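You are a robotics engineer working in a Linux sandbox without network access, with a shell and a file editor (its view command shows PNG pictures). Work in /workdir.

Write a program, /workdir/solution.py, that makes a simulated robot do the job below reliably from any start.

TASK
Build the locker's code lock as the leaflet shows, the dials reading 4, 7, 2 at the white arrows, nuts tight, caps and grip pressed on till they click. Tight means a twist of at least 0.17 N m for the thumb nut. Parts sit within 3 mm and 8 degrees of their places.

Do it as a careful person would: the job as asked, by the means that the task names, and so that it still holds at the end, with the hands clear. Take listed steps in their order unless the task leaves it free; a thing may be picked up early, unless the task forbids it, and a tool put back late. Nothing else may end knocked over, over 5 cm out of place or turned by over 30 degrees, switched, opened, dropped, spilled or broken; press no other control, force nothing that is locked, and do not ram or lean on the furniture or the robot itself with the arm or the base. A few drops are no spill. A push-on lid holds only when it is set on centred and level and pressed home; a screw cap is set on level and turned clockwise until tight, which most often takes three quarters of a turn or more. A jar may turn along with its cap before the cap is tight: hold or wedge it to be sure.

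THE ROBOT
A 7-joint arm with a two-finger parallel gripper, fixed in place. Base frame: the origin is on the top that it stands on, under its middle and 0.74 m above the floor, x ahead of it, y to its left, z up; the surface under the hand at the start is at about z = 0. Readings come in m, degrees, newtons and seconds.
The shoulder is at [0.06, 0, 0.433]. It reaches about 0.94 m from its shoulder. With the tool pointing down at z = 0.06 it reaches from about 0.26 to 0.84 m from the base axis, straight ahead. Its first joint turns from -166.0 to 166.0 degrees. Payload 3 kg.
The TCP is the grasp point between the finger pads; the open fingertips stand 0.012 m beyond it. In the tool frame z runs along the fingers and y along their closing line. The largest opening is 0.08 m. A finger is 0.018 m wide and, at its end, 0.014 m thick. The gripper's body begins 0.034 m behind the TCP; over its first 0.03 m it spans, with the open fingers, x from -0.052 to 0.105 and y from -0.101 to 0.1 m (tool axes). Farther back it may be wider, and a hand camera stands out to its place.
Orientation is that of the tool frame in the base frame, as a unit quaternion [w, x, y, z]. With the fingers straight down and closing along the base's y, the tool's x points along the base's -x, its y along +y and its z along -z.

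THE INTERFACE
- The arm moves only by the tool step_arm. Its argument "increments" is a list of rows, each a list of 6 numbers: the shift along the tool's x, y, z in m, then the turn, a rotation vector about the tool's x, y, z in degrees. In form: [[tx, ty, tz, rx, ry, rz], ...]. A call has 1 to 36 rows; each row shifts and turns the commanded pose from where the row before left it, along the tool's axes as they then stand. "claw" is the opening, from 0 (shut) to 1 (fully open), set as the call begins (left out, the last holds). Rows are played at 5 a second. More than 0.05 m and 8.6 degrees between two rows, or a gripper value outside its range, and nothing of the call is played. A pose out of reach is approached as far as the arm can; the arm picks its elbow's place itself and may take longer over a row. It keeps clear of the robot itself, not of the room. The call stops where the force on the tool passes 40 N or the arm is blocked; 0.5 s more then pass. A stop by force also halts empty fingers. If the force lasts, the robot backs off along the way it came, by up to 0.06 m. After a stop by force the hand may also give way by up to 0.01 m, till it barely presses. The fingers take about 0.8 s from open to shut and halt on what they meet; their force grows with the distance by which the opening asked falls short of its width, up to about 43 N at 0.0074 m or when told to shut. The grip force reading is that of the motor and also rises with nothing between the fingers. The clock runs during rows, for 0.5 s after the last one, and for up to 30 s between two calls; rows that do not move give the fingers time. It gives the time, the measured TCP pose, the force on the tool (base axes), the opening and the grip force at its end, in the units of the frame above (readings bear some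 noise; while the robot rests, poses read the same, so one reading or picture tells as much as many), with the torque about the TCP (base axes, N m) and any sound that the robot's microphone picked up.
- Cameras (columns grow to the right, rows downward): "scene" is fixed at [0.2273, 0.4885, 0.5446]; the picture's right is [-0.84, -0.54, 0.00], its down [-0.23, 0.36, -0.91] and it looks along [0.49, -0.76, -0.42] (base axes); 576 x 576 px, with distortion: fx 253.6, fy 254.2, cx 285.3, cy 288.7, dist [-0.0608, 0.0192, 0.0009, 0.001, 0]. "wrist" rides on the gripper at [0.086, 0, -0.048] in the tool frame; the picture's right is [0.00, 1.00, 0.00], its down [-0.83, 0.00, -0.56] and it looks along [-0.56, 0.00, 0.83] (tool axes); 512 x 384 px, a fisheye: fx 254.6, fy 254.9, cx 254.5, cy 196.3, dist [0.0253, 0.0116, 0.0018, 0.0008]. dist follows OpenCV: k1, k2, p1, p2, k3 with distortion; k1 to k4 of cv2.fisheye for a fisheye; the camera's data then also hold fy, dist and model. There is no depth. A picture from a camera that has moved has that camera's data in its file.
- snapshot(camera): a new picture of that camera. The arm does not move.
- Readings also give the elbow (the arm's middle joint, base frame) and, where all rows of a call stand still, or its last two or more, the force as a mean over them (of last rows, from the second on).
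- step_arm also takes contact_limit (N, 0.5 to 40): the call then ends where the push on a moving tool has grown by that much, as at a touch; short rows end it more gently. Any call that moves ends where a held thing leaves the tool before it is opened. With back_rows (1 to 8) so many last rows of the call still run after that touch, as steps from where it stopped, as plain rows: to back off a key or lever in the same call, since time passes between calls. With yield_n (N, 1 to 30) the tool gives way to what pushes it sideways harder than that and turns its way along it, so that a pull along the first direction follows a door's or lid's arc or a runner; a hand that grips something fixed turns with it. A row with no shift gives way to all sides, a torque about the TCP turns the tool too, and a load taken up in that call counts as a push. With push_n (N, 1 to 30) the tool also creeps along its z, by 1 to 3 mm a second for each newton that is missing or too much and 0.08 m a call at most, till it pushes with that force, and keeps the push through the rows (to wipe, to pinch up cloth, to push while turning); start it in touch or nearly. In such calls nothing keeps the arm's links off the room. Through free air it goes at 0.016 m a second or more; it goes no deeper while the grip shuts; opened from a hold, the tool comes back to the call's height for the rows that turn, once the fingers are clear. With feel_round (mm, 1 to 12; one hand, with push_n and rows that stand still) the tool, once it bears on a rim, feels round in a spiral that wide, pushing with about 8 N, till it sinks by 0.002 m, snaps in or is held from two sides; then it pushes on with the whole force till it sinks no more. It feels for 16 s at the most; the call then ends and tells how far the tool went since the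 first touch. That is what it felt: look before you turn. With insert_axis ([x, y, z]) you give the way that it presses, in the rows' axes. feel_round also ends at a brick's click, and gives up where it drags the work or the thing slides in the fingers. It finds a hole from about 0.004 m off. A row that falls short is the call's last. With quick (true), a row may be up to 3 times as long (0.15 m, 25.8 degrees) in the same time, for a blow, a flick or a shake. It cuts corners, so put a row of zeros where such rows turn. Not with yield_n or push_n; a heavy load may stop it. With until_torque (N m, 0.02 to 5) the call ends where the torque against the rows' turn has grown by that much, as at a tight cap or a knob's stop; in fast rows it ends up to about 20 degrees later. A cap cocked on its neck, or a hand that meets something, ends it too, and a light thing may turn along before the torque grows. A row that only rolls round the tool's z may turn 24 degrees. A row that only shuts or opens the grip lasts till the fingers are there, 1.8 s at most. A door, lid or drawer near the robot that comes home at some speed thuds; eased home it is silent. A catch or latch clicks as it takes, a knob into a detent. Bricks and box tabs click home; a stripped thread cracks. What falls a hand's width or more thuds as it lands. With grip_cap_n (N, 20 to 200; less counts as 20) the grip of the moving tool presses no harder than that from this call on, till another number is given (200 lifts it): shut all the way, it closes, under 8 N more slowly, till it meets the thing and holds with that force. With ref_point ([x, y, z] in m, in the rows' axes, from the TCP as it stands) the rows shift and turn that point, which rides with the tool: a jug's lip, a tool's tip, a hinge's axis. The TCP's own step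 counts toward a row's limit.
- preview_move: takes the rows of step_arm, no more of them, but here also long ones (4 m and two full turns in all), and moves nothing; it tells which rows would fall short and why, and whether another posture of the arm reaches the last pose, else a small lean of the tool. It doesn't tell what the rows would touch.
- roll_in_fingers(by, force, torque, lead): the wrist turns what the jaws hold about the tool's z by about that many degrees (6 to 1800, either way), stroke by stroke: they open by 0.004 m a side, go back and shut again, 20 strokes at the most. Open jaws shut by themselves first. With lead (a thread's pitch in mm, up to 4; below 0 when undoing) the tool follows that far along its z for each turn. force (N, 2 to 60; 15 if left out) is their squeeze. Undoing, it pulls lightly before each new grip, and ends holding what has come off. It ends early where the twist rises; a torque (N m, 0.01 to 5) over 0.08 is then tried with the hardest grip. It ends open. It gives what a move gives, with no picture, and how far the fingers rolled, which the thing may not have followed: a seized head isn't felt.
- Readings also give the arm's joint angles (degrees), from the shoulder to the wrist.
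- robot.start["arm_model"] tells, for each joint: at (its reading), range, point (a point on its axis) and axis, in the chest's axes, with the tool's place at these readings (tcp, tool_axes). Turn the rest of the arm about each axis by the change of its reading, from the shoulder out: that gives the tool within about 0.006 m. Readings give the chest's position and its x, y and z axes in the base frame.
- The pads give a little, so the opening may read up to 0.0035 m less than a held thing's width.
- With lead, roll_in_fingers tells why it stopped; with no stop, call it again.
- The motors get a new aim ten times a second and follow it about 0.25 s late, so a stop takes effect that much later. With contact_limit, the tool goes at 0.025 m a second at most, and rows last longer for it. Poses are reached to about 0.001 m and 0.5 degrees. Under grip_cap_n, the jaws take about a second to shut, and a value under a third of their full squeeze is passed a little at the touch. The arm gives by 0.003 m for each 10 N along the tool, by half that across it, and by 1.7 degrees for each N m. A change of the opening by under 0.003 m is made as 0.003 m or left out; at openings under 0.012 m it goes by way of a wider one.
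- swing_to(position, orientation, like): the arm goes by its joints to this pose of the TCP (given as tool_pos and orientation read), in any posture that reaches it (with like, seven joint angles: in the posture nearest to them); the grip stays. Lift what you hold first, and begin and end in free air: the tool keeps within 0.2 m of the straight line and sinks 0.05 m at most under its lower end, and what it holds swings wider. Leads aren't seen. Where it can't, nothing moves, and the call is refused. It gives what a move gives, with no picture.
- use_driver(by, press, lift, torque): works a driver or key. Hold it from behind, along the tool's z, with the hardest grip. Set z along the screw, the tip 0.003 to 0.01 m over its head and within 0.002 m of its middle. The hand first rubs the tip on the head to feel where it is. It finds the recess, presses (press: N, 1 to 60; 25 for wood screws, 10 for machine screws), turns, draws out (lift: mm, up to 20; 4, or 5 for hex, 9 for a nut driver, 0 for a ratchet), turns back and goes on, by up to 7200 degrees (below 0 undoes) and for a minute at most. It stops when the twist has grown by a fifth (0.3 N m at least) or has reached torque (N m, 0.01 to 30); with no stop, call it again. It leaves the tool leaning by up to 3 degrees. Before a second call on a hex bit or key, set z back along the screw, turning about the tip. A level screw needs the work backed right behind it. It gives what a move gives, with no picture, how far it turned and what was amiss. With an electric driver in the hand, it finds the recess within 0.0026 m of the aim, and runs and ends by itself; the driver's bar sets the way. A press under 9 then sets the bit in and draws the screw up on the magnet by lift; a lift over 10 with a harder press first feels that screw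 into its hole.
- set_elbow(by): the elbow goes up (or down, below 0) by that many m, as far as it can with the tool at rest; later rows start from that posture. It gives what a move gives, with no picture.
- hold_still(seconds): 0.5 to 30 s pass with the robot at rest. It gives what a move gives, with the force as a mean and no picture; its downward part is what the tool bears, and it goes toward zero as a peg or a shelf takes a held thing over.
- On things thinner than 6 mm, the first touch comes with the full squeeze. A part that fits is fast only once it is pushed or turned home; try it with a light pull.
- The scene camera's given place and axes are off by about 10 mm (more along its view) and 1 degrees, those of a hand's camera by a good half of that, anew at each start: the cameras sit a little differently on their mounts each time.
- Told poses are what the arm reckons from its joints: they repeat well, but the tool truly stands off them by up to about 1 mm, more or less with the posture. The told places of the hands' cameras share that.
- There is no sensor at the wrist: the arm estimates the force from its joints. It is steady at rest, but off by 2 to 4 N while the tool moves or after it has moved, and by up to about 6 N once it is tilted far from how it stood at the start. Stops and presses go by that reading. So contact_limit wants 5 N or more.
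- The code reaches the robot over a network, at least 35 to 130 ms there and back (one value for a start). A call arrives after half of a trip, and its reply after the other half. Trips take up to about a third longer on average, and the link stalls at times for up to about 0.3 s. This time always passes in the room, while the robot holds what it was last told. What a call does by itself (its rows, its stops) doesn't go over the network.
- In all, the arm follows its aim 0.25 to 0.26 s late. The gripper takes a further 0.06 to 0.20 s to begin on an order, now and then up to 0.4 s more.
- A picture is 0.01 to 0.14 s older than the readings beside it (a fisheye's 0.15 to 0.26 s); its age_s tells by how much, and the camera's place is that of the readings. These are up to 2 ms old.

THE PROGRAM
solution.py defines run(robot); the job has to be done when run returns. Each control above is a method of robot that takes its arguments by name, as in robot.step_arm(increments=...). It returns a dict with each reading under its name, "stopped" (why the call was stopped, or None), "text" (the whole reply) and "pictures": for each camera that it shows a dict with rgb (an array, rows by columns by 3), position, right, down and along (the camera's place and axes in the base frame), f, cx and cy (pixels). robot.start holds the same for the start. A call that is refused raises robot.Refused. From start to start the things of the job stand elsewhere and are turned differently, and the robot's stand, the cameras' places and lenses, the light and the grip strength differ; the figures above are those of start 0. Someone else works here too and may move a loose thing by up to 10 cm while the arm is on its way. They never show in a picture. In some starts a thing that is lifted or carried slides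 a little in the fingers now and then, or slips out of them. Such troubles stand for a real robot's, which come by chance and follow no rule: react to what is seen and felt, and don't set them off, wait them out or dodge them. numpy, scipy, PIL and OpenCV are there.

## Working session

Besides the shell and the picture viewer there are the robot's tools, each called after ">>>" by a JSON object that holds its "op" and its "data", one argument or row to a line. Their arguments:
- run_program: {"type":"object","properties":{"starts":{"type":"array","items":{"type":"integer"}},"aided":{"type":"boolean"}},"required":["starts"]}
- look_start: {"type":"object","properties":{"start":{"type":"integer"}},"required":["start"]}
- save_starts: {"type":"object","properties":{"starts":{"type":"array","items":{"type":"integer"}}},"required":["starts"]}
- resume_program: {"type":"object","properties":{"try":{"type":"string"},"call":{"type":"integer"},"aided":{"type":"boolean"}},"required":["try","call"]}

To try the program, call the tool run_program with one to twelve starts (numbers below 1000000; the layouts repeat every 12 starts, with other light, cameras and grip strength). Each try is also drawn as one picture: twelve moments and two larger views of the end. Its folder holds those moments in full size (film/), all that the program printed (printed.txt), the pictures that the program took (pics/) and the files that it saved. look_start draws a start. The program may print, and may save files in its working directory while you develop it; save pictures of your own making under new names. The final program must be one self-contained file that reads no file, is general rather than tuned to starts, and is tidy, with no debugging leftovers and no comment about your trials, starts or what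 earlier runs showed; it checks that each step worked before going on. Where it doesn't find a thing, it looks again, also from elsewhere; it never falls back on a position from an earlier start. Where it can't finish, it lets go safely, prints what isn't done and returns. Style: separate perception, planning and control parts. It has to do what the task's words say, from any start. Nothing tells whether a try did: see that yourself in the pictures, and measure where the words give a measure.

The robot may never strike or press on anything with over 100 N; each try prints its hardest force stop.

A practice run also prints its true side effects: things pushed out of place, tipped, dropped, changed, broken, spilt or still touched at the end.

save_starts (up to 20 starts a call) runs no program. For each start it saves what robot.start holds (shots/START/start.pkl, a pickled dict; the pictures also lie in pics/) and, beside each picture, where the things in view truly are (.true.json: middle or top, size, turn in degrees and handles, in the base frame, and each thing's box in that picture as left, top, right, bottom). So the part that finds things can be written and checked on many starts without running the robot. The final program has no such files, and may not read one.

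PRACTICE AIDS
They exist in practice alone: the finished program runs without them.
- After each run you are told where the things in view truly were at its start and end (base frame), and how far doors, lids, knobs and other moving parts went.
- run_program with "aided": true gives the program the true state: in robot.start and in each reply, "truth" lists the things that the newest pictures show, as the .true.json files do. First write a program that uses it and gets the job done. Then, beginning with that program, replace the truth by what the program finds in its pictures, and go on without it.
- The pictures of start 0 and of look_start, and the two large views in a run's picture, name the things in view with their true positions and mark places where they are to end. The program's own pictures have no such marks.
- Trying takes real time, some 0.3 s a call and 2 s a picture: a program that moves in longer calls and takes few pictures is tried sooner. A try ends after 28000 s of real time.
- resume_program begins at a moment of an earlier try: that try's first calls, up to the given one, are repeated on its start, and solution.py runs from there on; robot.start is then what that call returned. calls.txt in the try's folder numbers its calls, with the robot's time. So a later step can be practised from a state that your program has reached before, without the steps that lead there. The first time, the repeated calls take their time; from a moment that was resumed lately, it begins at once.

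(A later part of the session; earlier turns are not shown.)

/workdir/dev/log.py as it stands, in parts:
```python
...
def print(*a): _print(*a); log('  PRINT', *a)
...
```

>>> {"op": "run_program", "data": {
  "starts": [62,63,64,65,66,67,68,69,70,71,72,73],
  "aided": false
}}

```text
start 62: the program ran to its end; ended at 1134 s after 595 calls; force stops 0; side effects: none; picture: runs/036_start62/film.png
truly, at the start (base frame, m): small locker door middle [0.502, 0.111, 0.042], turned -135.0 degrees; lock bolt middle [0.81, 0.25, 0.035], turned -135.0 degrees; lock cover middle [0.429, -0.182, 0.024], turned -135.0 degrees; notched wheel middle [0.607, 0.274, 0.029], turned -85.0 degrees; number dial middle [0.411, -0.066, 0.018], turned -115.0 degrees; notched wheel middle [0.657, 0.225, 0.029], turned -170.0 degrees; number dial middle [0.362, -0.116, 0.018], turned 145.0 degrees; notched wheel middle [0.707, 0.176, 0.029], turned -35.0 degrees; number dial middle [0.313, -0.166, 0.018], turned -5.0 degrees; dial cap middle [0.358, -0.013, 0.019], turned -135.0 degrees; dial cap middle [0.316, -0.056, 0.019], turned -135.0 degrees; dial cap middle [0.273, -0.099, 0.019], turned -135.0 degrees; thumb nut middle [0.72, 0.275, 0.019], turned -135.0 degrees; thumb nut middle [0.766, 0.321, 0.019], turned -135.0 degrees; bolt grip middle [0.671, 0.324, 0.021], turned -135.0 degrees
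truly, at the end (base frame, m): small locker door middle [0.504, 0.112, 0.042], turned -135.0 degrees; lock bolt middle [0.479, 0.137, 0.046], turned -135.0 degrees; lock cover middle [0.499, 0.118, 0.046], turned -135.0 degrees; number dial middle [0.541, 0.146, 0.056], turned 81.0 degrees; number dial middle [0.505, 0.112, 0.056], turned -26.0 degrees; number dial middle [0.471, 0.076, 0.056], turned 153.0 degrees; dial cap middle [0.54, 0.146, 0.069], turned -120.0 degrees; dial cap middle [0.505, 0.111, 0.069], turned -135.0 degrees; dial cap middle [0.47, 0.075, 0.069], turned -74.0 degrees; thumb nut middle [0.566, 0.185, 0.056], turned 166.0 degrees; thumb nut middle [0.431, 0.049, 0.056], turned 64.0 degrees; bolt grip middle [0.468, 0.113, 0.061], turned -180.0 degrees; cream work board middle [0.524, 0.09, 0.01], turned -135.0 degrees; code lock leaflet middle [0.746, -0.095, 0.133], turned -137.0 degrees
the left nut stands a twist of 0.31 N m
the right nut stands a twist of 0.26 N m
The lock is built.

start 63: the program ran to its end; ended at 1279 s after 667 calls; force stops 0; side effects: none; picture: runs/036_start63/film.png
truly, at the start (base frame, m): small locker door middle [0.573, 0.151, 0.042], turned 174.0 degrees; lock bolt middle [0.873, -0.003, 0.035], turned 174.0 degrees; lock cover middle [0.298, 0.026, 0.024], turned 174.0 degrees; notched wheel middle [0.766, 0.171, 0.029], turned -136.0 degrees; number dial middle [0.378, 0.112, 0.018], turned -166.0 degrees; notched wheel middle [0.758, 0.101, 0.029], turned 139.0 degrees; number dial middle [0.308, 0.12, 0.018], turned 94.0 degrees; notched wheel middle [0.751, 0.032, 0.029], turned -86.0 degrees; number dial middle [0.238, 0.127, 0.018], turned -56.0 degrees; dial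 cap middle [0.386, 0.187, 0.019], turned 174.0 degrees; dial cap middle [0.326, 0.193, 0.019], turned 174.0 degrees; dial cap middle [0.266, 0.199, 0.019], turned 174.0 degrees; thumb nut middle [0.837, 0.083, 0.019], turned 174.0 degrees; thumb nut middle [0.902, 0.076, 0.019], turned 174.0 degrees; bolt grip middle [0.845, 0.152, 0.021], turned 174.0 degrees; cream work board middle [0.57, 0.122, 0.01], turned 174.0 degrees
truly, at the end (base frame, m): small locker door middle [0.575, 0.15, 0.042], turned 174.0 degrees; lock bolt middle [0.579, 0.184, 0.046], turned 175.0 degrees; lock cover middle [0.576, 0.158, 0.046], turned 174.0 degrees; number dial middle [0.625, 0.142, 0.056], turned 29.0 degrees; number dial middle [0.575, 0.148, 0.056], turned -78.0 degrees; number dial middle [0.525, 0.154, 0.056], turned 101.0 degrees; dial cap middle [0.624, 0.143, 0.069], turned -171.0 degrees; dial cap middle [0.574, 0.148, 0.069], turned 174.0 degrees; dial cap middle [0.525, 0.154, 0.069], turned -172.0 degrees; thumb nut middle [0.671, 0.147, 0.056], turned 41.0 degrees; thumb nut middle [0.48, 0.168, 0.056], turned 44.0 degrees; bolt grip middle [0.553, 0.177, 0.061], turned 53.0 degrees; cream work board middle [0.57, 0.121, 0.01], turned 174.0 degrees
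the left nut stands a twist of 0.22 N m
the right nut stands a twist of 0.22 N m
The lock is built.

start 64: the program ran to its end; ended at 1150 s after 618 calls; force stops 0; side effects: none; picture: runs/036_start64/film.png
truly, at the start (base frame, m): small locker door middle [0.273, 0.441, 0.042], turned -91.0 degrees; lock bolt middle [0.399, 0.755, 0.035], turned -91.0 degrees; lock cover middle [0.423, 0.179, 0.024], turned -91.0 degrees; notched wheel middle [0.236, 0.632, 0.029], turned -41.0 degrees; number dial middle [0.331, 0.251, 0.018], turned -71.0 degrees; notched wheel middle [0.306, 0.631, 0.029], turned -126.0 degrees; number dial middle [0.33, 0.181, 0.018], turned -171.0 degrees; notched wheel middle [0.376, 0.63, 0.029], turned 9.0 degrees; number dial middle [0.329, 0.111, 0.018], turned 39.0 degrees; dial cap middle [0.256, 0.252, 0.019], turned -91.0 degrees; dial cap middle [0.255, 0.192, 0.019], turned -91.0 degrees; dial cap middle [0.254, 0.132, 0.019], turned -91.0 degrees; thumb nut middle [0.317, 0.711, 0.019], turned -91.0 degrees; thumb nut middle [0.318, 0.776, 0.019], turned -91.0 degrees; bolt grip middle [0.247, 0.712, 0.021], turned -91.0 degrees; code lock leaflet middle [0.59, 0.45, 0.133], turned -90.0 degrees
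truly, at the end (base frame, m): small locker door middle [0.273, 0.442, 0.042], turned -91.0 degrees; lock bolt middle [0.236, 0.443, 0.046], turned -90.0 degrees; lock cover middle [0.264, 0.443, 0.046], turned -91.0 degrees; number dial middle [0.276, 0.493, 0.056], turned 125.0 degrees; number dial middle [0.275, 0.443, 0.056], turned 17.0 degrees; number dial middle [0.273, 0.393, 0.056], turned -163.0 degrees; dial cap middle [0.276, 0.492, 0.069], turned -60.0 degrees; dial cap middle [0.275, 0.442, 0.069], turned -121.0 degrees; dial cap middle [0.274, 0.392, 0.069], turned -32.0 degrees; thumb nut middle [0.268, 0.538, 0.056], turned -145.0 degrees; thumb nut middle [0.264, 0.346, 0.056], turned 125.0 degrees; bolt grip middle [0.245, 0.418, 0.061], turned -151.0 degrees; cream work board middle [0.303, 0.441, 0.01], turned -91.0 degrees; code lock leaflet middle [0.59, 0.45, 0.133], turned -90.0 degrees
the left nut stands a twist of 0.36 N m
the right nut stands a twist of 0.27 N m
the left cap: stopped in row 5: the held thing left the tool; the commanded pose is now the measured one
The lock is built.

start 65: the program ran to its end; ended at 1188 s after 639 calls; force stops 1, the hardest at 40 N; side effects: none; picture: runs/036_start65/film.png
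truly, at the start (base frame, m): small locker door middle [0.273, 0.451, 0.042], turned -90.0 degrees; lock bolt middle [0.395, 0.766, 0.035], turned -90.0 degrees; lock cover middle [0.427, 0.191, 0.024], turned -90.0 degrees; notched wheel middle [0.234, 0.641, 0.029], turned -40.0 degrees; number dial middle [0.333, 0.261, 0.018], turned -70.0 degrees; notched wheel middle [0.304, 0.641, 0.029], turned -125.0 degrees; number dial middle [0.333, 0.191, 0.018], turned -170.0 degrees; notched wheel middle [0.373, 0.641, 0.029], turned 10.0 degrees; number dial middle [0.333, 0.121, 0.018], turned 40.0 degrees; dial cap middle [0.258, 0.261, 0.019], turned -90.0 degrees; dial cap middle [0.258, 0.201, 0.019], turned -90.0 degrees; dial cap middle [0.258, 0.141, 0.019], turned -90.0 degrees; thumb nut middle [0.314, 0.721, 0.019], turned -90.0 degrees; thumb nut middle [0.314, 0.786, 0.019], turned -90.0 degrees; bolt grip middle [0.244, 0.721, 0.021], turned -90.0 degrees; code lock leaflet middle [0.595, 0.384, 0.133], turned -90.0 degrees
truly, at the end (base frame, m): small locker door middle [0.273, 0.454, 0.042], turned -90.0 degrees; lock bolt middle [0.239, 0.454, 0.046], turned -90.0 degrees; lock cover middle [0.265, 0.454, 0.046], turned -91.0 degrees; number dial middle [0.275, 0.504, 0.056], turned 126.0 degrees; number dial middle [0.275, 0.454, 0.056], turned 18.0 degrees; number dial middle [0.275, 0.403, 0.056], turned -160.0 degrees; dial cap middle [0.275, 0.504, 0.069], turned -60.0 degrees; dial cap middle [0.275, 0.454, 0.069], turned -120.0 degrees; dial cap middle [0.275, 0.404, 0.069], turned -30.0 degrees; thumb nut middle [0.266, 0.55, 0.056], turned -147.0 degrees; thumb nut middle [0.265, 0.358, 0.056], turned 104.0 degrees; bolt grip middle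 [0.248, 0.429, 0.061], turned -150.0 degrees; cream work board middle [0.303, 0.452, 0.01], turned -90.0 degrees; code lock leaflet middle [0.595, 0.384, 0.133], turned -90.0 degrees
the bolt: the bolt has shifted in the fingers
the left nut stands a twist of 0.35 N m
the right nut stands a twist of 0.26 N m
The lock is built.

start 66: the program ran to its end; ended at 1118 s after 581 calls; force stops 1, the hardest at 40 N; side effects: none; picture: runs/036_start66/film.png
truly, at the start (base frame, m): small locker door middle [0.373, -0.269, 0.042], turned -178.0 degrees; lock bolt middle [0.692, -0.378, 0.035], turned -178.0 degrees; lock cover middle [0.119, -0.433, 0.024], turned -178.0 degrees; notched wheel middle [0.561, -0.222, 0.029], turned -128.0 degrees; number dial middle [0.185, -0.336, 0.018], turned -158.0 degrees; notched wheel middle [0.564, -0.292, 0.029], turned 147.0 degrees; number dial middle [0.115, -0.339, 0.018], turned 102.0 degrees; notched wheel middle [0.567, -0.362, 0.029], turned -78.0 degrees; number dial middle [0.045, -0.342, 0.018], turned -48.0 degrees; dial cap middle [0.182, -0.261, 0.019], turned -178.0 degrees; dial cap middle [0.122, -0.264, 0.019], turned -178.0 degrees; dial cap middle [0.062, -0.266, 0.019], turned -178.0 degrees; thumb nut middle [0.644, -0.299, 0.019], turned -178.0 degrees; thumb nut middle [0.709, -0.296, 0.019], turned -178.0 degrees; bolt grip middle [0.641, -0.229, 0.021], turned -178.0 degrees; cream work board middle [0.374, -0.299, 0.01], turned -178.0 degrees
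truly, at the end (base frame, m): small locker door middle [0.373, -0.269, 0.042], turned -178.0 degrees; lock bolt middle [0.372, -0.234, 0.046], turned -178.0 degrees; lock cover middle [0.373, -0.261, 0.046], turned -178.0 degrees; number dial middle [0.423, -0.27, 0.056], turned 38.0 degrees; number dial middle [0.373, -0.271, 0.056], turned -70.0 degrees; number dial middle [0.323, -0.272, 0.056], turned 110.0 degrees; dial cap middle [0.423, -0.269, 0.07], turned -178.0 degrees; dial cap middle [0.373, -0.271, 0.069], turned -178.0 degrees; dial cap middle [0.323, -0.273, 0.069], turned -163.0 degrees; thumb nut middle [0.468, -0.258, 0.056], turned 169.0 degrees; thumb nut middle [0.276, -0.265, 0.056], turned 46.0 degrees; bolt grip middle [0.347, -0.244, 0.061], turned -178.0 degrees; cream work board middle [0.374, -0.299, 0.01], turned -178.0 degrees; code lock leaflet middle [0.45, -0.59, 0.133], turned 180.0 degrees
the middle wheel: the wheel has been moved
the middle wheel: the wheel does not stand where it was seen
the left nut stands a twist of 0.28 N m
the right nut stands a twist of 0.27 N m
The lock is built.

start 67: the program ran to its end; ended at 1371 s after 689 calls; force stops 0; side effects: none; picture: runs/036_start67/film.png
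truly, at the start (base frame, m): small locker door middle [0.552, 0.143, 0.042], turned -3.0 degrees; lock bolt middle [0.243, 0.279, 0.035], turned -3.0 degrees; lock cover middle [0.819, 0.284, 0.024], turned -3.0 degrees; notched wheel middle [0.36, 0.112, 0.029], turned 47.0 degrees; number dial middle [0.745, 0.194, 0.018], turned 17.0 degrees; notched wheel middle [0.364, 0.182, 0.029], turned -38.0 degrees; number dial middle [0.815, 0.191, 0.018], turned -83.0 degrees; notched wheel middle [0.367, 0.252, 0.029], turned 97.0 degrees; number dial middle [0.885, 0.187, 0.018], turned 127.0 degrees; dial cap middle [0.741, 0.119, 0.019], turned -3.0 degrees; dial cap middle [0.801, 0.116, 0.019], turned -3.0 degrees; dial cap middle [0.861, 0.113, 0.019], turned -3.0 degrees; thumb nut middle [0.284, 0.196, 0.019], turned -3.0 degrees; thumb nut middle [0.22, 0.199, 0.019], turned -3.0 degrees; bolt grip middle [0.281, 0.126, 0.021], turned -3.0 degrees; cream work board middle [0.554, 0.173, 0.01], turned -3.0 degrees
truly, at the end (base frame, m): small locker door middle [0.554, 0.143, 0.042], turned -3.0 degrees; lock bolt middle [0.553, 0.108, 0.046], turned -2.0 degrees; lock cover middle [0.554, 0.135, 0.046], turned -3.0 degrees; number dial middle [0.504, 0.148, 0.056], turned -147.0 degrees; number dial middle [0.554, 0.145, 0.056], turned 105.0 degrees; number dial middle [0.604, 0.142, 0.056], turned -74.0 degrees; dial cap middle [0.504, 0.147, 0.069], turned 102.0 degrees; dial cap middle [0.554, 0.145, 0.069], turned -47.0 degrees; dial cap middle [0.604, 0.142, 0.069], turned -62.0 degrees; thumb nut middle [0.457, 0.14, 0.056], turned -4.0 degrees; thumb nut middle [0.649, 0.131, 0.056], turned -124.0 degrees; bolt grip middle [0.578, 0.116,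 0.061], turned 15.0 degrees; cream work board middle [0.554, 0.173, 0.01], turned -3.0 degrees; code lock leaflet middle [0.732, 0.512, 0.133], turned 3.0 degrees
the bolt: stopped in row 4: the held thing left the tool; the commanded pose is now the measured one
the cover: stopped in row 6: the held thing left the tool; the commanded pose is now the measured one
a cover has fallen and is taken up again
the cover: stopped in row 18: the held thing left the tool; the commanded pose is now the measured one
the left nut: stopped in row 8: the held thing left the tool; the commanded pose is now the measured one
the left nut: stopped in row 15: the held thing left the tool; the commanded pose is now the measured one
the left nut stands a twist of 0.41 N m
the right nut stands a twist of 0.33 N m
The lock is built.

start 68: the program ran to its end; ended at 1343 s after 727 calls; force stops 0; side effects: none; picture: runs/036_start68/film.png
truly, at the start (base frame, m): small locker door middle [0.559, 0.154, 0.042], turned -177.0 degrees; lock bolt middle [0.88, 0.051, 0.035], turned -177.0 degrees; lock cover middle [0.308, -0.016, 0.024], turned -177.0 degrees; notched wheel middle [0.746, 0.204, 0.029], turned -127.0 degrees; number dial middle [0.372, 0.082, 0.018], turned -157.0 degrees; notched wheel middle [0.75, 0.134, 0.029], turned 148.0 degrees; number dial middle [0.303, 0.078, 0.018], turned 103.0 degrees; notched wheel middle [0.754, 0.065, 0.029], turned -77.0 degrees; number dial middle [0.233, 0.074, 0.018], turned -47.0 degrees; dial cap middle [0.368, 0.157, 0.019], turned -177.0 degrees; dial cap middle [0.308, 0.154, 0.019], turned -177.0 degrees; dial cap middle [0.248, 0.15, 0.019], turned -177.0 degrees; thumb nut middle [0.83, 0.129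, 0.019], turned -177.0 degrees; thumb nut middle [0.895, 0.133, 0.019], turned -177.0 degrees; bolt grip middle [0.826, 0.199, 0.021], turned -177.0 degrees
truly, at the end (base frame, m): small locker door middle [0.56, 0.152, 0.042], turned -177.0 degrees; lock bolt middle [0.559, 0.188, 0.046], turned -178.0 degrees; lock cover middle [0.561, 0.161, 0.046], turned -177.0 degrees; number dial middle [0.611, 0.153, 0.056], turned 39.0 degrees; number dial middle [0.561, 0.151, 0.056], turned -68.0 degrees; number dial middle [0.51, 0.147, 0.056], turned 111.0 degrees; dial cap middle [0.61, 0.153, 0.069], turned -117.0 degrees; dial cap middle [0.56, 0.15, 0.069], turned -176.0 degrees; dial cap middle [0.51, 0.148, 0.069], turned 108.0 degrees; thumb nut middle [0.656, 0.165, 0.056], turned 55.0 degrees; thumb nut middle [0.464, 0.154, 0.056], turned 54.0 degrees; bolt grip middle [0.534, 0.178, 0.061], turned 79.0 degrees; cream work board middle [0.561, 0.123, 0.01], turned -177.0 degrees; code lock leaflet middle [0.547, -0.213, 0.133], turned -179.0 degrees
the left wheel: the left wheel would not go in
the left nut stands a twist of 0.21 N m
the right nut stands a twist of 0.28 N m
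The lock is built.

start 69: the program ran to its end; ended at 1324 s after 721 calls; force stops 0; side effects: none; picture: runs/036_start69/film.png
truly, at the start (base frame, m): small locker door middle [0.271, 0.411, 0.042], turned -90.0 degrees; lock bolt middle [0.393, 0.725, 0.035], turned -90.0 degrees; lock cover middle [0.424, 0.15, 0.024], turned -90.0 degrees; notched wheel middle [0.232, 0.601, 0.029], turned -40.0 degrees; number dial middle [0.331, 0.22, 0.018], turned -70.0 degrees; notched wheel middle [0.302, 0.6, 0.029], turned -125.0 degrees; number dial middle [0.33, 0.15, 0.018], turned -170.0 degrees; notched wheel middle [0.372, 0.6, 0.029], turned 10.0 degrees; number dial middle [0.33, 0.08, 0.018], turned 40.0 degrees; dial cap middle [0.256, 0.221, 0.019], turned -90.0 degrees; dial cap middle [0.255, 0.161, 0.019], turned -90.0 degrees; dial cap middle [0.255, 0.101, 0.019], turned -90.0 degrees; thumb nut middle [0.312, 0.68, 0.019], turned -90.0 degrees; thumb nut middle [0.312, 0.745, 0.019], turned -90.0 degrees; bolt grip middle [0.242, 0.681, 0.021], turned -90.0 degrees; cream work board middle [0.301, 0.41, 0.01], turned -90.0 degrees
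truly, at the end (base frame, m): small locker door middle [0.272, 0.413, 0.042], turned -90.0 degrees; lock bolt middle [0.238, 0.413, 0.046], turned -89.0 degrees; lock cover middle [0.265, 0.413, 0.046], turned -90.0 degrees; number dial middle [0.275, 0.463, 0.056], turned 126.0 degrees; number dial middle [0.274, 0.412, 0.056], turned 17.0 degrees; number dial middle [0.274, 0.363, 0.056], turned -162.0 degrees; dial cap middle [0.274, 0.413, 0.069], turned -89.0 degrees; dial cap middle [0.275, 0.463, 0.069], turned -30.0 degrees; dial cap middle [0.274, 0.363, 0.069], turned -30.0 degrees; thumb nut middle [0.266, 0.509, 0.056], turned -136.0 degrees; thumb nut middle [0.265, 0.317, 0.056], turned 119.0 degrees; bolt grip middle [0.247, 0.388, 0.061], turned -135.0 degrees; cream work board middle [0.302, 0.411, 0.01], turned -90.0 degrees; code lock leaflet middle [0.59, 0.45, 0.133], turned -90.0 degrees
the bolt: the bolt has shifted in the fingers
the right wheel: the wheel does not stand where it was seen
the left nut stands a twist of 0.24 N m
the right nut stands a twist of 0.35 N m
the left cap: the cap has shifted in the fingers
The lock is built.

start 70: the program ran to its end; ended at 1334 s after 672 calls; force stops 1, the hardest at 40 N; side effects: none; picture: runs/036_start70/film.png
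truly, at the start (base frame, m): small locker door middle [0.459, 0.072, 0.042], turned -134.0 degrees; lock bolt middle [0.765, 0.213, 0.035], turned -134.0 degrees; lock cover middle [0.387, -0.221, 0.024], turned -134.0 degrees; notched wheel middle [0.563, 0.236, 0.029], turned -84.0 degrees; number dial middle [0.369, -0.106, 0.018], turned -114.0 degrees; notched wheel middle [0.613, 0.187, 0.029], turned -169.0 degrees; number dial middle [0.32, -0.156, 0.018], turned 146.0 degrees; notched wheel middle [0.663, 0.139, 0.029], turned -34.0 degrees; number dial middle [0.271, -0.206, 0.018], turned -4.0 degrees; dial cap middle [0.315, -0.053, 0.019], turned -134.0 degrees; dial cap middle [0.273, -0.096, 0.019], turned -134.0 degrees; dial cap middle [0.231, -0.139, 0.019], turned -134.0 degrees; thumb nut middle [0.676, 0.238, 0.019], turned -134.0 degrees; thumb nut middle [0.721, 0.284, 0.019], turned -134.0 degrees; bolt grip middle [0.626, 0.286, 0.021], turned -134.0 degrees; code lock leaflet middle [0.753, -0.081, 0.133], turned -135.0 degrees
truly, at the end (base frame, m): small locker door middle [0.46, 0.072, 0.042], turned -135.0 degrees; lock bolt middle [0.435, 0.097, 0.046], turned -135.0 degrees; lock cover middle [0.454, 0.078, 0.046], turned -135.0 degrees; number dial middle [0.497, 0.107, 0.056], turned 82.0 degrees; number dial middle [0.462, 0.071, 0.056], turned -26.0 degrees; number dial middle [0.427, 0.035, 0.056], turned 150.0 degrees; dial cap middle [0.496, 0.107, 0.069], turned -105.0 degrees; dial cap middle [0.462, 0.071, 0.07], turned -90.0 degrees; dial cap middle [0.426, 0.035, 0.069], turned -44.0 degrees; thumb nut middle [0.522, 0.146, 0.056], turned -148.0 degrees; thumb nut middle [0.388, 0.009, 0.056], turned 102.0 degrees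; bolt grip middle [0.424, 0.073, 0.061], turned -119.0 degrees; cream work board middle [0.48, 0.051, 0.01], turned -134.0 degrees; code lock leaflet middle [0.753, -0.081, 0.133], turned -135.0 degrees
the right wheel: the wheel has been moved
the right wheel: the wheel does not stand where it was seen
the left nut stands a twist of 0.38 N m
the right nut: stopped in row 7: the held thing left the tool; the commanded pose is now the measured one
the right nut: stopped in row 6: the held thing left the tool; the commanded pose is now the measured one
the right nut stands a twist of 0.30 N m
the middle dial: stopped in row 22: the held thing left the tool; the commanded pose is now the measured one
the right dial: stopped in row 28: the held thing left the tool; the commanded pose is now the measured one
The lock is built.

start 71: the program ran to its end; ended at 3057 s after 1065 calls; force stops 0; side effects: none; picture: runs/036_start71/film.png
truly, at the start (base frame, m): small locker door middle [0.26, 0.42, 0.042], turned -90.0 degrees; lock bolt middle [0.381, 0.735, 0.035], turned -90.0 degrees; lock cover middle [0.414, 0.16, 0.024], turned -90.0 degrees; notched wheel middle [0.22, 0.61, 0.029], turned -40.0 degrees; number dial middle [0.32, 0.23, 0.018], turned -70.0 degrees; notched wheel middle [0.29, 0.609, 0.029], turned -125.0 degrees; number dial middle [0.32, 0.16, 0.018], turned -170.0 degrees; notched wheel middle [0.36, 0.61, 0.029], turned 10.0 degrees; number dial middle [0.32, 0.09, 0.018], turned 40.0 degrees; dial cap middle [0.245, 0.23, 0.019], turned -90.0 degrees; dial cap middle [0.245, 0.17, 0.019], turned -90.0 degrees; dial cap middle [0.245, 0.11, 0.019], turned -90.0 degrees; thumb nut middle [0.3, 0.69, 0.019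], turned -90.0 degrees; thumb nut middle [0.3, 0.755, 0.019], turned -90.0 degrees; bolt grip middle [0.23, 0.69, 0.021], turned -90.0 degrees
truly, at the end (base frame, m): small locker door middle [0.256, 0.418, 0.042], turned -89.0 degrees; lock bolt middle [0.22, 0.417, 0.046], turned -87.0 degrees; lock cover middle [0.247, 0.419, 0.046], turned -89.0 degrees; number dial middle [0.257, 0.468, 0.056], turned 128.0 degrees; number dial middle [0.258, 0.369, 0.056], turned -161.0 degrees; number dial middle [0.258, 0.418, 0.056], turned 19.0 degrees; dial cap middle [0.257, 0.468, 0.069], turned -44.0 degrees; dial cap middle [0.258, 0.418, 0.069], turned -134.0 degrees; dial cap middle [0.259, 0.368, 0.069], turned -40.0 degrees; thumb nut middle [0.247, 0.514, 0.056], turned -135.0 degrees; thumb nut middle [0.251, 0.322, 0.056], turned 154.0 degrees; bolt grip middle [0.231, 0.393, 0.061], turned -123.0 degrees; cream work board middle [0.29, 0.42, 0.01], turned -90.0 degrees; code lock leaflet middle [0.576, 0.464, 0.133], turned -93.0 degrees
the cover: stopped in row 8: the held thing left the tool; the commanded pose is now the measured one
a cover has fallen and is taken up again
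the left nut stands a twist of 0.32 N m
the right nut stands a twist of 0.31 N m
the left dial: the door is not where it was
the middle dial: stopped in row 36: the held thing left the tool; the commanded pose is now the measured one
a dial has fallen and is taken up again
the grip: stopped in row 13: the held thing left the tool; the commanded pose is now the measured one
a grip has fallen and is taken up again
the grip: the grip does not stand where it was seen
The lock is built.

start 72: the program ran to its end; ended at 1317 s after 699 calls; force stops 0; side effects: none; picture: runs/036_start72/film.png
truly, at the start (base frame, m): small locker door middle [0.529, 0.149, 0.042], turned -136.0 degrees; lock bolt middle [0.839, 0.282, 0.035], turned -136.0 degrees; lock cover middle [0.45, -0.143, 0.024], turned -136.0 degrees; notched wheel middle [0.637, 0.31, 0.029], turned -86.0 degrees; number dial middle [0.435, -0.027, 0.018], turned -116.0 degrees; notched wheel middle [0.686, 0.26, 0.029], turned -171.0 degrees; number dial middle [0.385, -0.075, 0.018], turned 144.0 degrees; notched wheel middle [0.735, 0.21, 0.029], turned -36.0 degrees; number dial middle [0.334, -0.124, 0.018], turned -6.0 degrees; dial cap middle [0.382, 0.027, 0.019], turned -136.0 degrees; dial cap middle [0.339, -0.015, 0.019], turned -136.0 degrees; dial cap middle [0.296, -0.057, 0.019], turned -136.0 degrees; thumb nut middle [0.75, 0.309, 0.019], turned -136.0 degrees; thumb nut middle [0.797, 0.354, 0.019], turned -136.0 degrees; bolt grip middle [0.701, 0.359, 0.021], turned -136.0 degrees; cream work board middle [0.55, 0.128, 0.01], turned -136.0 degrees
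truly, at the end (base frame, m): small locker door middle [0.531, 0.15, 0.042], turned -136.0 degrees; lock bolt middle [0.508, 0.175, 0.046], turned -136.0 degrees; lock cover middle [0.526, 0.157, 0.046], turned -136.0 degrees; number dial middle [0.569, 0.185, 0.056], turned 80.0 degrees; number dial middle [0.534, 0.149, 0.056], turned -28.0 degrees; number dial middle [0.497, 0.114, 0.056], turned 152.0 degrees; dial cap middle [0.569, 0.184, 0.069], turned -107.0 degrees; dial cap middle [0.533, 0.149, 0.069], turned -121.0 degrees; dial cap middle [0.497, 0.114, 0.069], turned -136.0 degrees; thumb nut middle [0.596, 0.222, 0.056], turned 165.0 degrees; thumb nut middle [0.458, 0.089, 0.056], turned 90.0 degrees; bolt grip middle [0.497, 0.151, 0.061], turned 163.0 degrees; cream work board middle [0.551, 0.128, 0.01], turned -136.0 degrees; code lock leaflet middle [0.735, -0.099, 0.133], turned -135.0 degrees
the bolt: the bolt would not go in
the left nut stands a twist of 0.39 N m
the right nut stands a twist of 0.29 N m
the left cap: the cap has shifted in the fingers
the middle cap: the cap has shifted in the fingers
The lock is built.

start 73: the program ran to its end; ended at 1262 s after 692 calls; force stops 0; side effects: none; picture: runs/036_start73/film.png
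truly, at the start (base frame, m): small locker door middle [0.553, 0.183, 0.042], turned 176.0 degrees; lock bolt middle [0.859, 0.041, 0.035], turned 176.0 degrees; lock cover middle [0.284, 0.047, 0.024], turned 176.0 degrees; notched wheel middle [0.746, 0.21, 0.029], turned -134.0 degrees; number dial middle [0.36, 0.136, 0.018], turned -164.0 degrees; notched wheel middle [0.741, 0.14, 0.029], turned 141.0 degrees; number dial middle [0.29, 0.141, 0.018], turned 96.0 degrees; notched wheel middle [0.736, 0.071, 0.029], turned -84.0 degrees; number dial middle [0.22, 0.146, 0.018], turned -54.0 degrees; dial cap middle [0.365, 0.211, 0.019], turned 176.0 degrees; dial cap middle [0.305, 0.215, 0.019], turned 176.0 degrees; dial cap middle [0.245, 0.219, 0.019], turned 176.0 degrees; thumb nut middle [0.82, 0.125, 0.019], turned 176.0 degrees; thumb nut middle [0.885, 0.121, 0.019], turned 176.0 degrees; bolt grip middle [0.825, 0.195, 0.021], turned 176.0 degrees; code lock leaflet middle [0.577, -0.174, 0.133], turned 175.0 degrees
truly, at the end (base frame, m): small locker door middle [0.554, 0.183, 0.042], turned 176.0 degrees; lock bolt middle [0.556, 0.218, 0.046], turned 174.0 degrees; lock cover middle [0.555, 0.191, 0.046], turned 176.0 degrees; number dial middle [0.603, 0.177, 0.056], turned 29.0 degrees; number dial middle [0.554, 0.181, 0.056], turned -76.0 degrees; number dial middle [0.504, 0.185, 0.056], turned 103.0 degrees; dial cap middle [0.604, 0.178, 0.069], turned -139.0 degrees; dial cap middle [0.554, 0.181, 0.069], turned -170.0 degrees; dial cap middle [0.504, 0.185, 0.069], turned -169.0 degrees; thumb nut middle [0.65, 0.183, 0.056], turned 107.0 degrees; thumb nut middle [0.459, 0.197, 0.056], turned 48.0 degrees; bolt grip middle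 [0.531, 0.211, 0.061], turned 71.0 degrees; cream work board middle [0.552, 0.153, 0.01], turned 176.0 degrees; code lock leaflet middle [0.577, -0.174, 0.133], turned 175.0 degrees
the bolt: the bolt does not stand where it was seen
the left nut stands a twist of 0.22 N m
the right nut stands a twist of 0.21 N m
The lock is built.
```

```bash
cd /workdir && cp -r src src_ctx10 && cp solution.py /workdir/dev/solution_036.py && ls runs/036_start62 runs/036_start62/film && cat runs/036_start66/printed.txt && for s in 65 66 70; do grep -n -i -E "force|stop" runs/036_start$s/calls.txt | head -5; done; head -5 runs/036_start66/calls.txt
```

```text
runs/036_start62:
calls.txt
film
film.png
pics
printed.txt
solution.py

runs/036_start62/film:
00_0s.png
01_32s.png
02_88s.png
03_128s.png
04_190s.png
05_267s.png
06_369s.png
07_516s.png
08_709s.png
09_834s.png
10_979s.png
11_1134s.png
the middle wheel: the wheel has been moved
the middle wheel: the wheel does not stand where it was seen
the left nut stands a twist of 0.28 N m
the right nut stands a twist of 0.27 N m
The lock is built.
1 0.1 s snapshot
2 1.9 s step_arm
3 3.6 s swing_to
4 3.7 s snapshot
5 5.4 s swing_to
```

View /workdir/runs/036_start71/film.png

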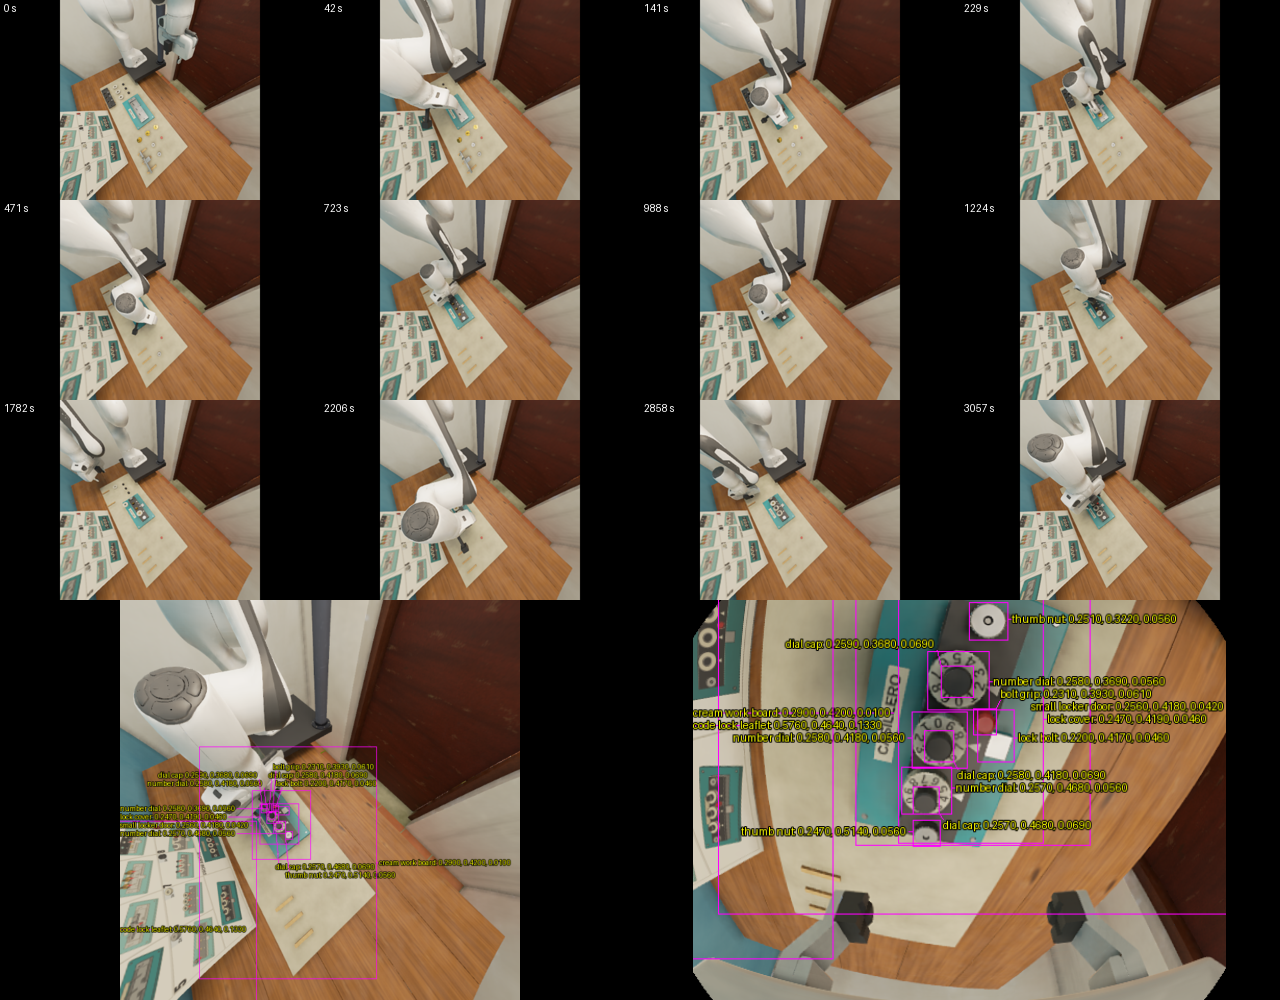

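```bash
cd /workdir && cat > /tmp/chk.py <<'EOF'
import numpy as np
# start: door, bolt, cover, dials(3), caps(3), nuts(2), grip  (x,y,z,yaw) from the reply
R={
62:[(504,112,42,-135),(479,137,46,-135),(499,118,46,-135),(541,146,56,81),(505,112,56,-26),(471,76,56,153),(540,146,69),(505,111,69),(470,75,69),(566,185,56),(431,49,56),(468,113,61)],
63:[(575,150,42,174),(579,184,46,175),(576,158,46,174),(625,142,56,29),(575,148,56,-78),(525,154,56,101),(624,143,69),(574,148,69),(525,154,69),(671,147,56),(480,168,56),(553,177,61)],
64:[(273,442,42,-91),(236,443,46,-90),(264,443,46,-91),(276,493,56,125),(275,443,56,17),(273,393,56,-163),(276,492,69),(275,442,69),(274,392,69),(268,538,56),(264,346,56),(245,418,61)],
65:[(273,454,42,-90),(239,454,46,-90),(265,454,46,-91),(275,504,56,126),(275,454,56,18),(275,403,56,-160),(275,504,69),(275,454,69),(275,404,69),(266,550,56),(265,358,56),(248,429,61)],
66:[(373,-269,42,-178),(372,-234,46,-178),(373,-261,46,-178),(423,-270,56,38),(373,-271,56,-70),(323,-272,56,110),(423,-269,70),(373,-271,69),(323,-273,69),(468,-258,56),(276,-265,56),(347,-244,61)],
67:[(554,143,42,-3),(553,108,46,-2),(554,135,46,-3),(504,148,56,-147),(554,145,56,105),(604,142,56,-74),(504,147,69),(554,145,69),(604,142,69),(457,140,56),(649,131,56),(578,116,61)],
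68:[(560,152,42,-177),(559,188,46,-178),(561,161,46,-177),(611,153,56,39),(561,151,56,-68),(510,147,56,111),(610,153,69),(560,150,69),(510,148,69),(656,165,56),(464,154,56),(534,178,61)],
69:[(272,413,42,-90),(238,413,46,-89),(265,413,46,-90),(275,463,56,126),(274,412,56,17),(274,363,56,-162),(275,463,69),(274,413,69),(274,363,69),(266,509,56),(265,317,56),(247,388,61)],
70:[(460,72,42,-135),(435,97,46,-135),(454,78,46,-135),(497,107,56,82),(462,71,56,-26),(427,35,56,150),(496,107,69),(462,71,70),(426,35,69),(522,146,56),(388,9,56),(424,73,61)],
71:[(256,418,42,-89),(220,417,46,-87),(247,419,46,-89),(257,468,56,128),(258,418,56,19),(258,369,56,-161),(257,468,69),(258,418,69),(259,368,69),(247,514,56),(251,322,56),(231,393,61)],
72:[(531,150,42,-136),(508,175,46,-136),(526,157,46,-136),(569,185,56,80),(534,149,56,-28),(497,114,56,152),(569,184,69),(533,149,69),(497,114,69),(596,222,56),(458,89,56),(497,151,61)],
73:[(554,183,42,176),(556,218,46,174),(555,191,46,176),(603,177,56,29),(554,181,56,-76),(504,185,56,103),(604,178,69),(554,181,69),(504,185,69),(650,183,56),(459,197,56),(531,211,61)]}
G=[(0,-35,46,0),(0,-8,46,0),(-50,2,56,-144),(0,2,56,-252),(50,2,56,-72),(-50,2,69),(0,2,69),(50,2,69),(-96,-7,56),(96,-7,56),(25,-26.3,61)]
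N='bolt cover d1 d2 d3 c1 c2 c3 n1 n2 grip'.split()
for s,(d,*ps) in R.items():
    a=np.radians(d[3]); M=np.array([[np.cos(a),np.sin(a)],[-np.sin(a),np.cos(a)]])
    e=[np.linalg.norm(np.r_[M@(np.array(p[:2])-d[:2])-g[:2],p[2]-g[2]]) for p,g in zip(ps,G)]
    y=[(p[3]-d[3]-g[3]+180)%360-180 for p,g in zip(ps,G) if len(g)==4]
    print(s,'worst place %.1f mm (%s)'%(max(e),N[int(np.argmax(e))]),'turn errors',y)
EOF
python3 /tmp/chk.py; for s in 65 66 70; do echo == $s; awk '{ $1=""; $2=""; $3=""; print }' runs/036_start$s/calls.txt | sort | uniq -c | sort -rn | head -8; done; ls runs/036_start66/pics | tail -5; ls runs/036_start66/pics | wc -l
```

```text
62 worst place 1.5 mm (d2) turn errors [0, 0, 0, 1, 0]
63 worst place 1.8 mm (grip) turn errors [1, 0, -1, 0, -1]
64 worst place 2.0 mm (bolt) turn errors [1, 0, 0, 0, 0]
65 worst place 1.3 mm (grip) turn errors [0, -1, 0, 0, 2]
66 worst place 1.0 mm (c1) turn errors [0, 0, 0, 0, 0]
67 worst place 1.3 mm (n1) turn errors [1, 0, 0, 0, 1]
68 worst place 1.7 mm (cover) turn errors [-1, 0, 0, 1, 0]
69 worst place 1.3 mm (grip) turn errors [1, 0, 0, -1, 0]
70 worst place 1.5 mm (n1) turn errors [0, 0, 1, 1, -3]
71 worst place 1.5 mm (cover) turn errors [2, 0, 1, 0, 0]
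72 worst place 2.3 mm (grip) turn errors [0, 0, 0, 0, 0]
73 worst place 0.9 mm (d1) turn errors [-2, 0, -3, 0, -1]
== 65
    530    step_arm
     79    snapshot
     19    swing_to
     11    set_elbow
== 66
    470    step_arm
     76    snapshot
     25    swing_to
     10    set_elbow
== 70
    540    step_arm
     93    snapshot
     30    swing_to
      9    set_elbow
631_wrist.png
633_wrist.json
633_wrist.png
635_wrist.json
635_wrist.png
156
```

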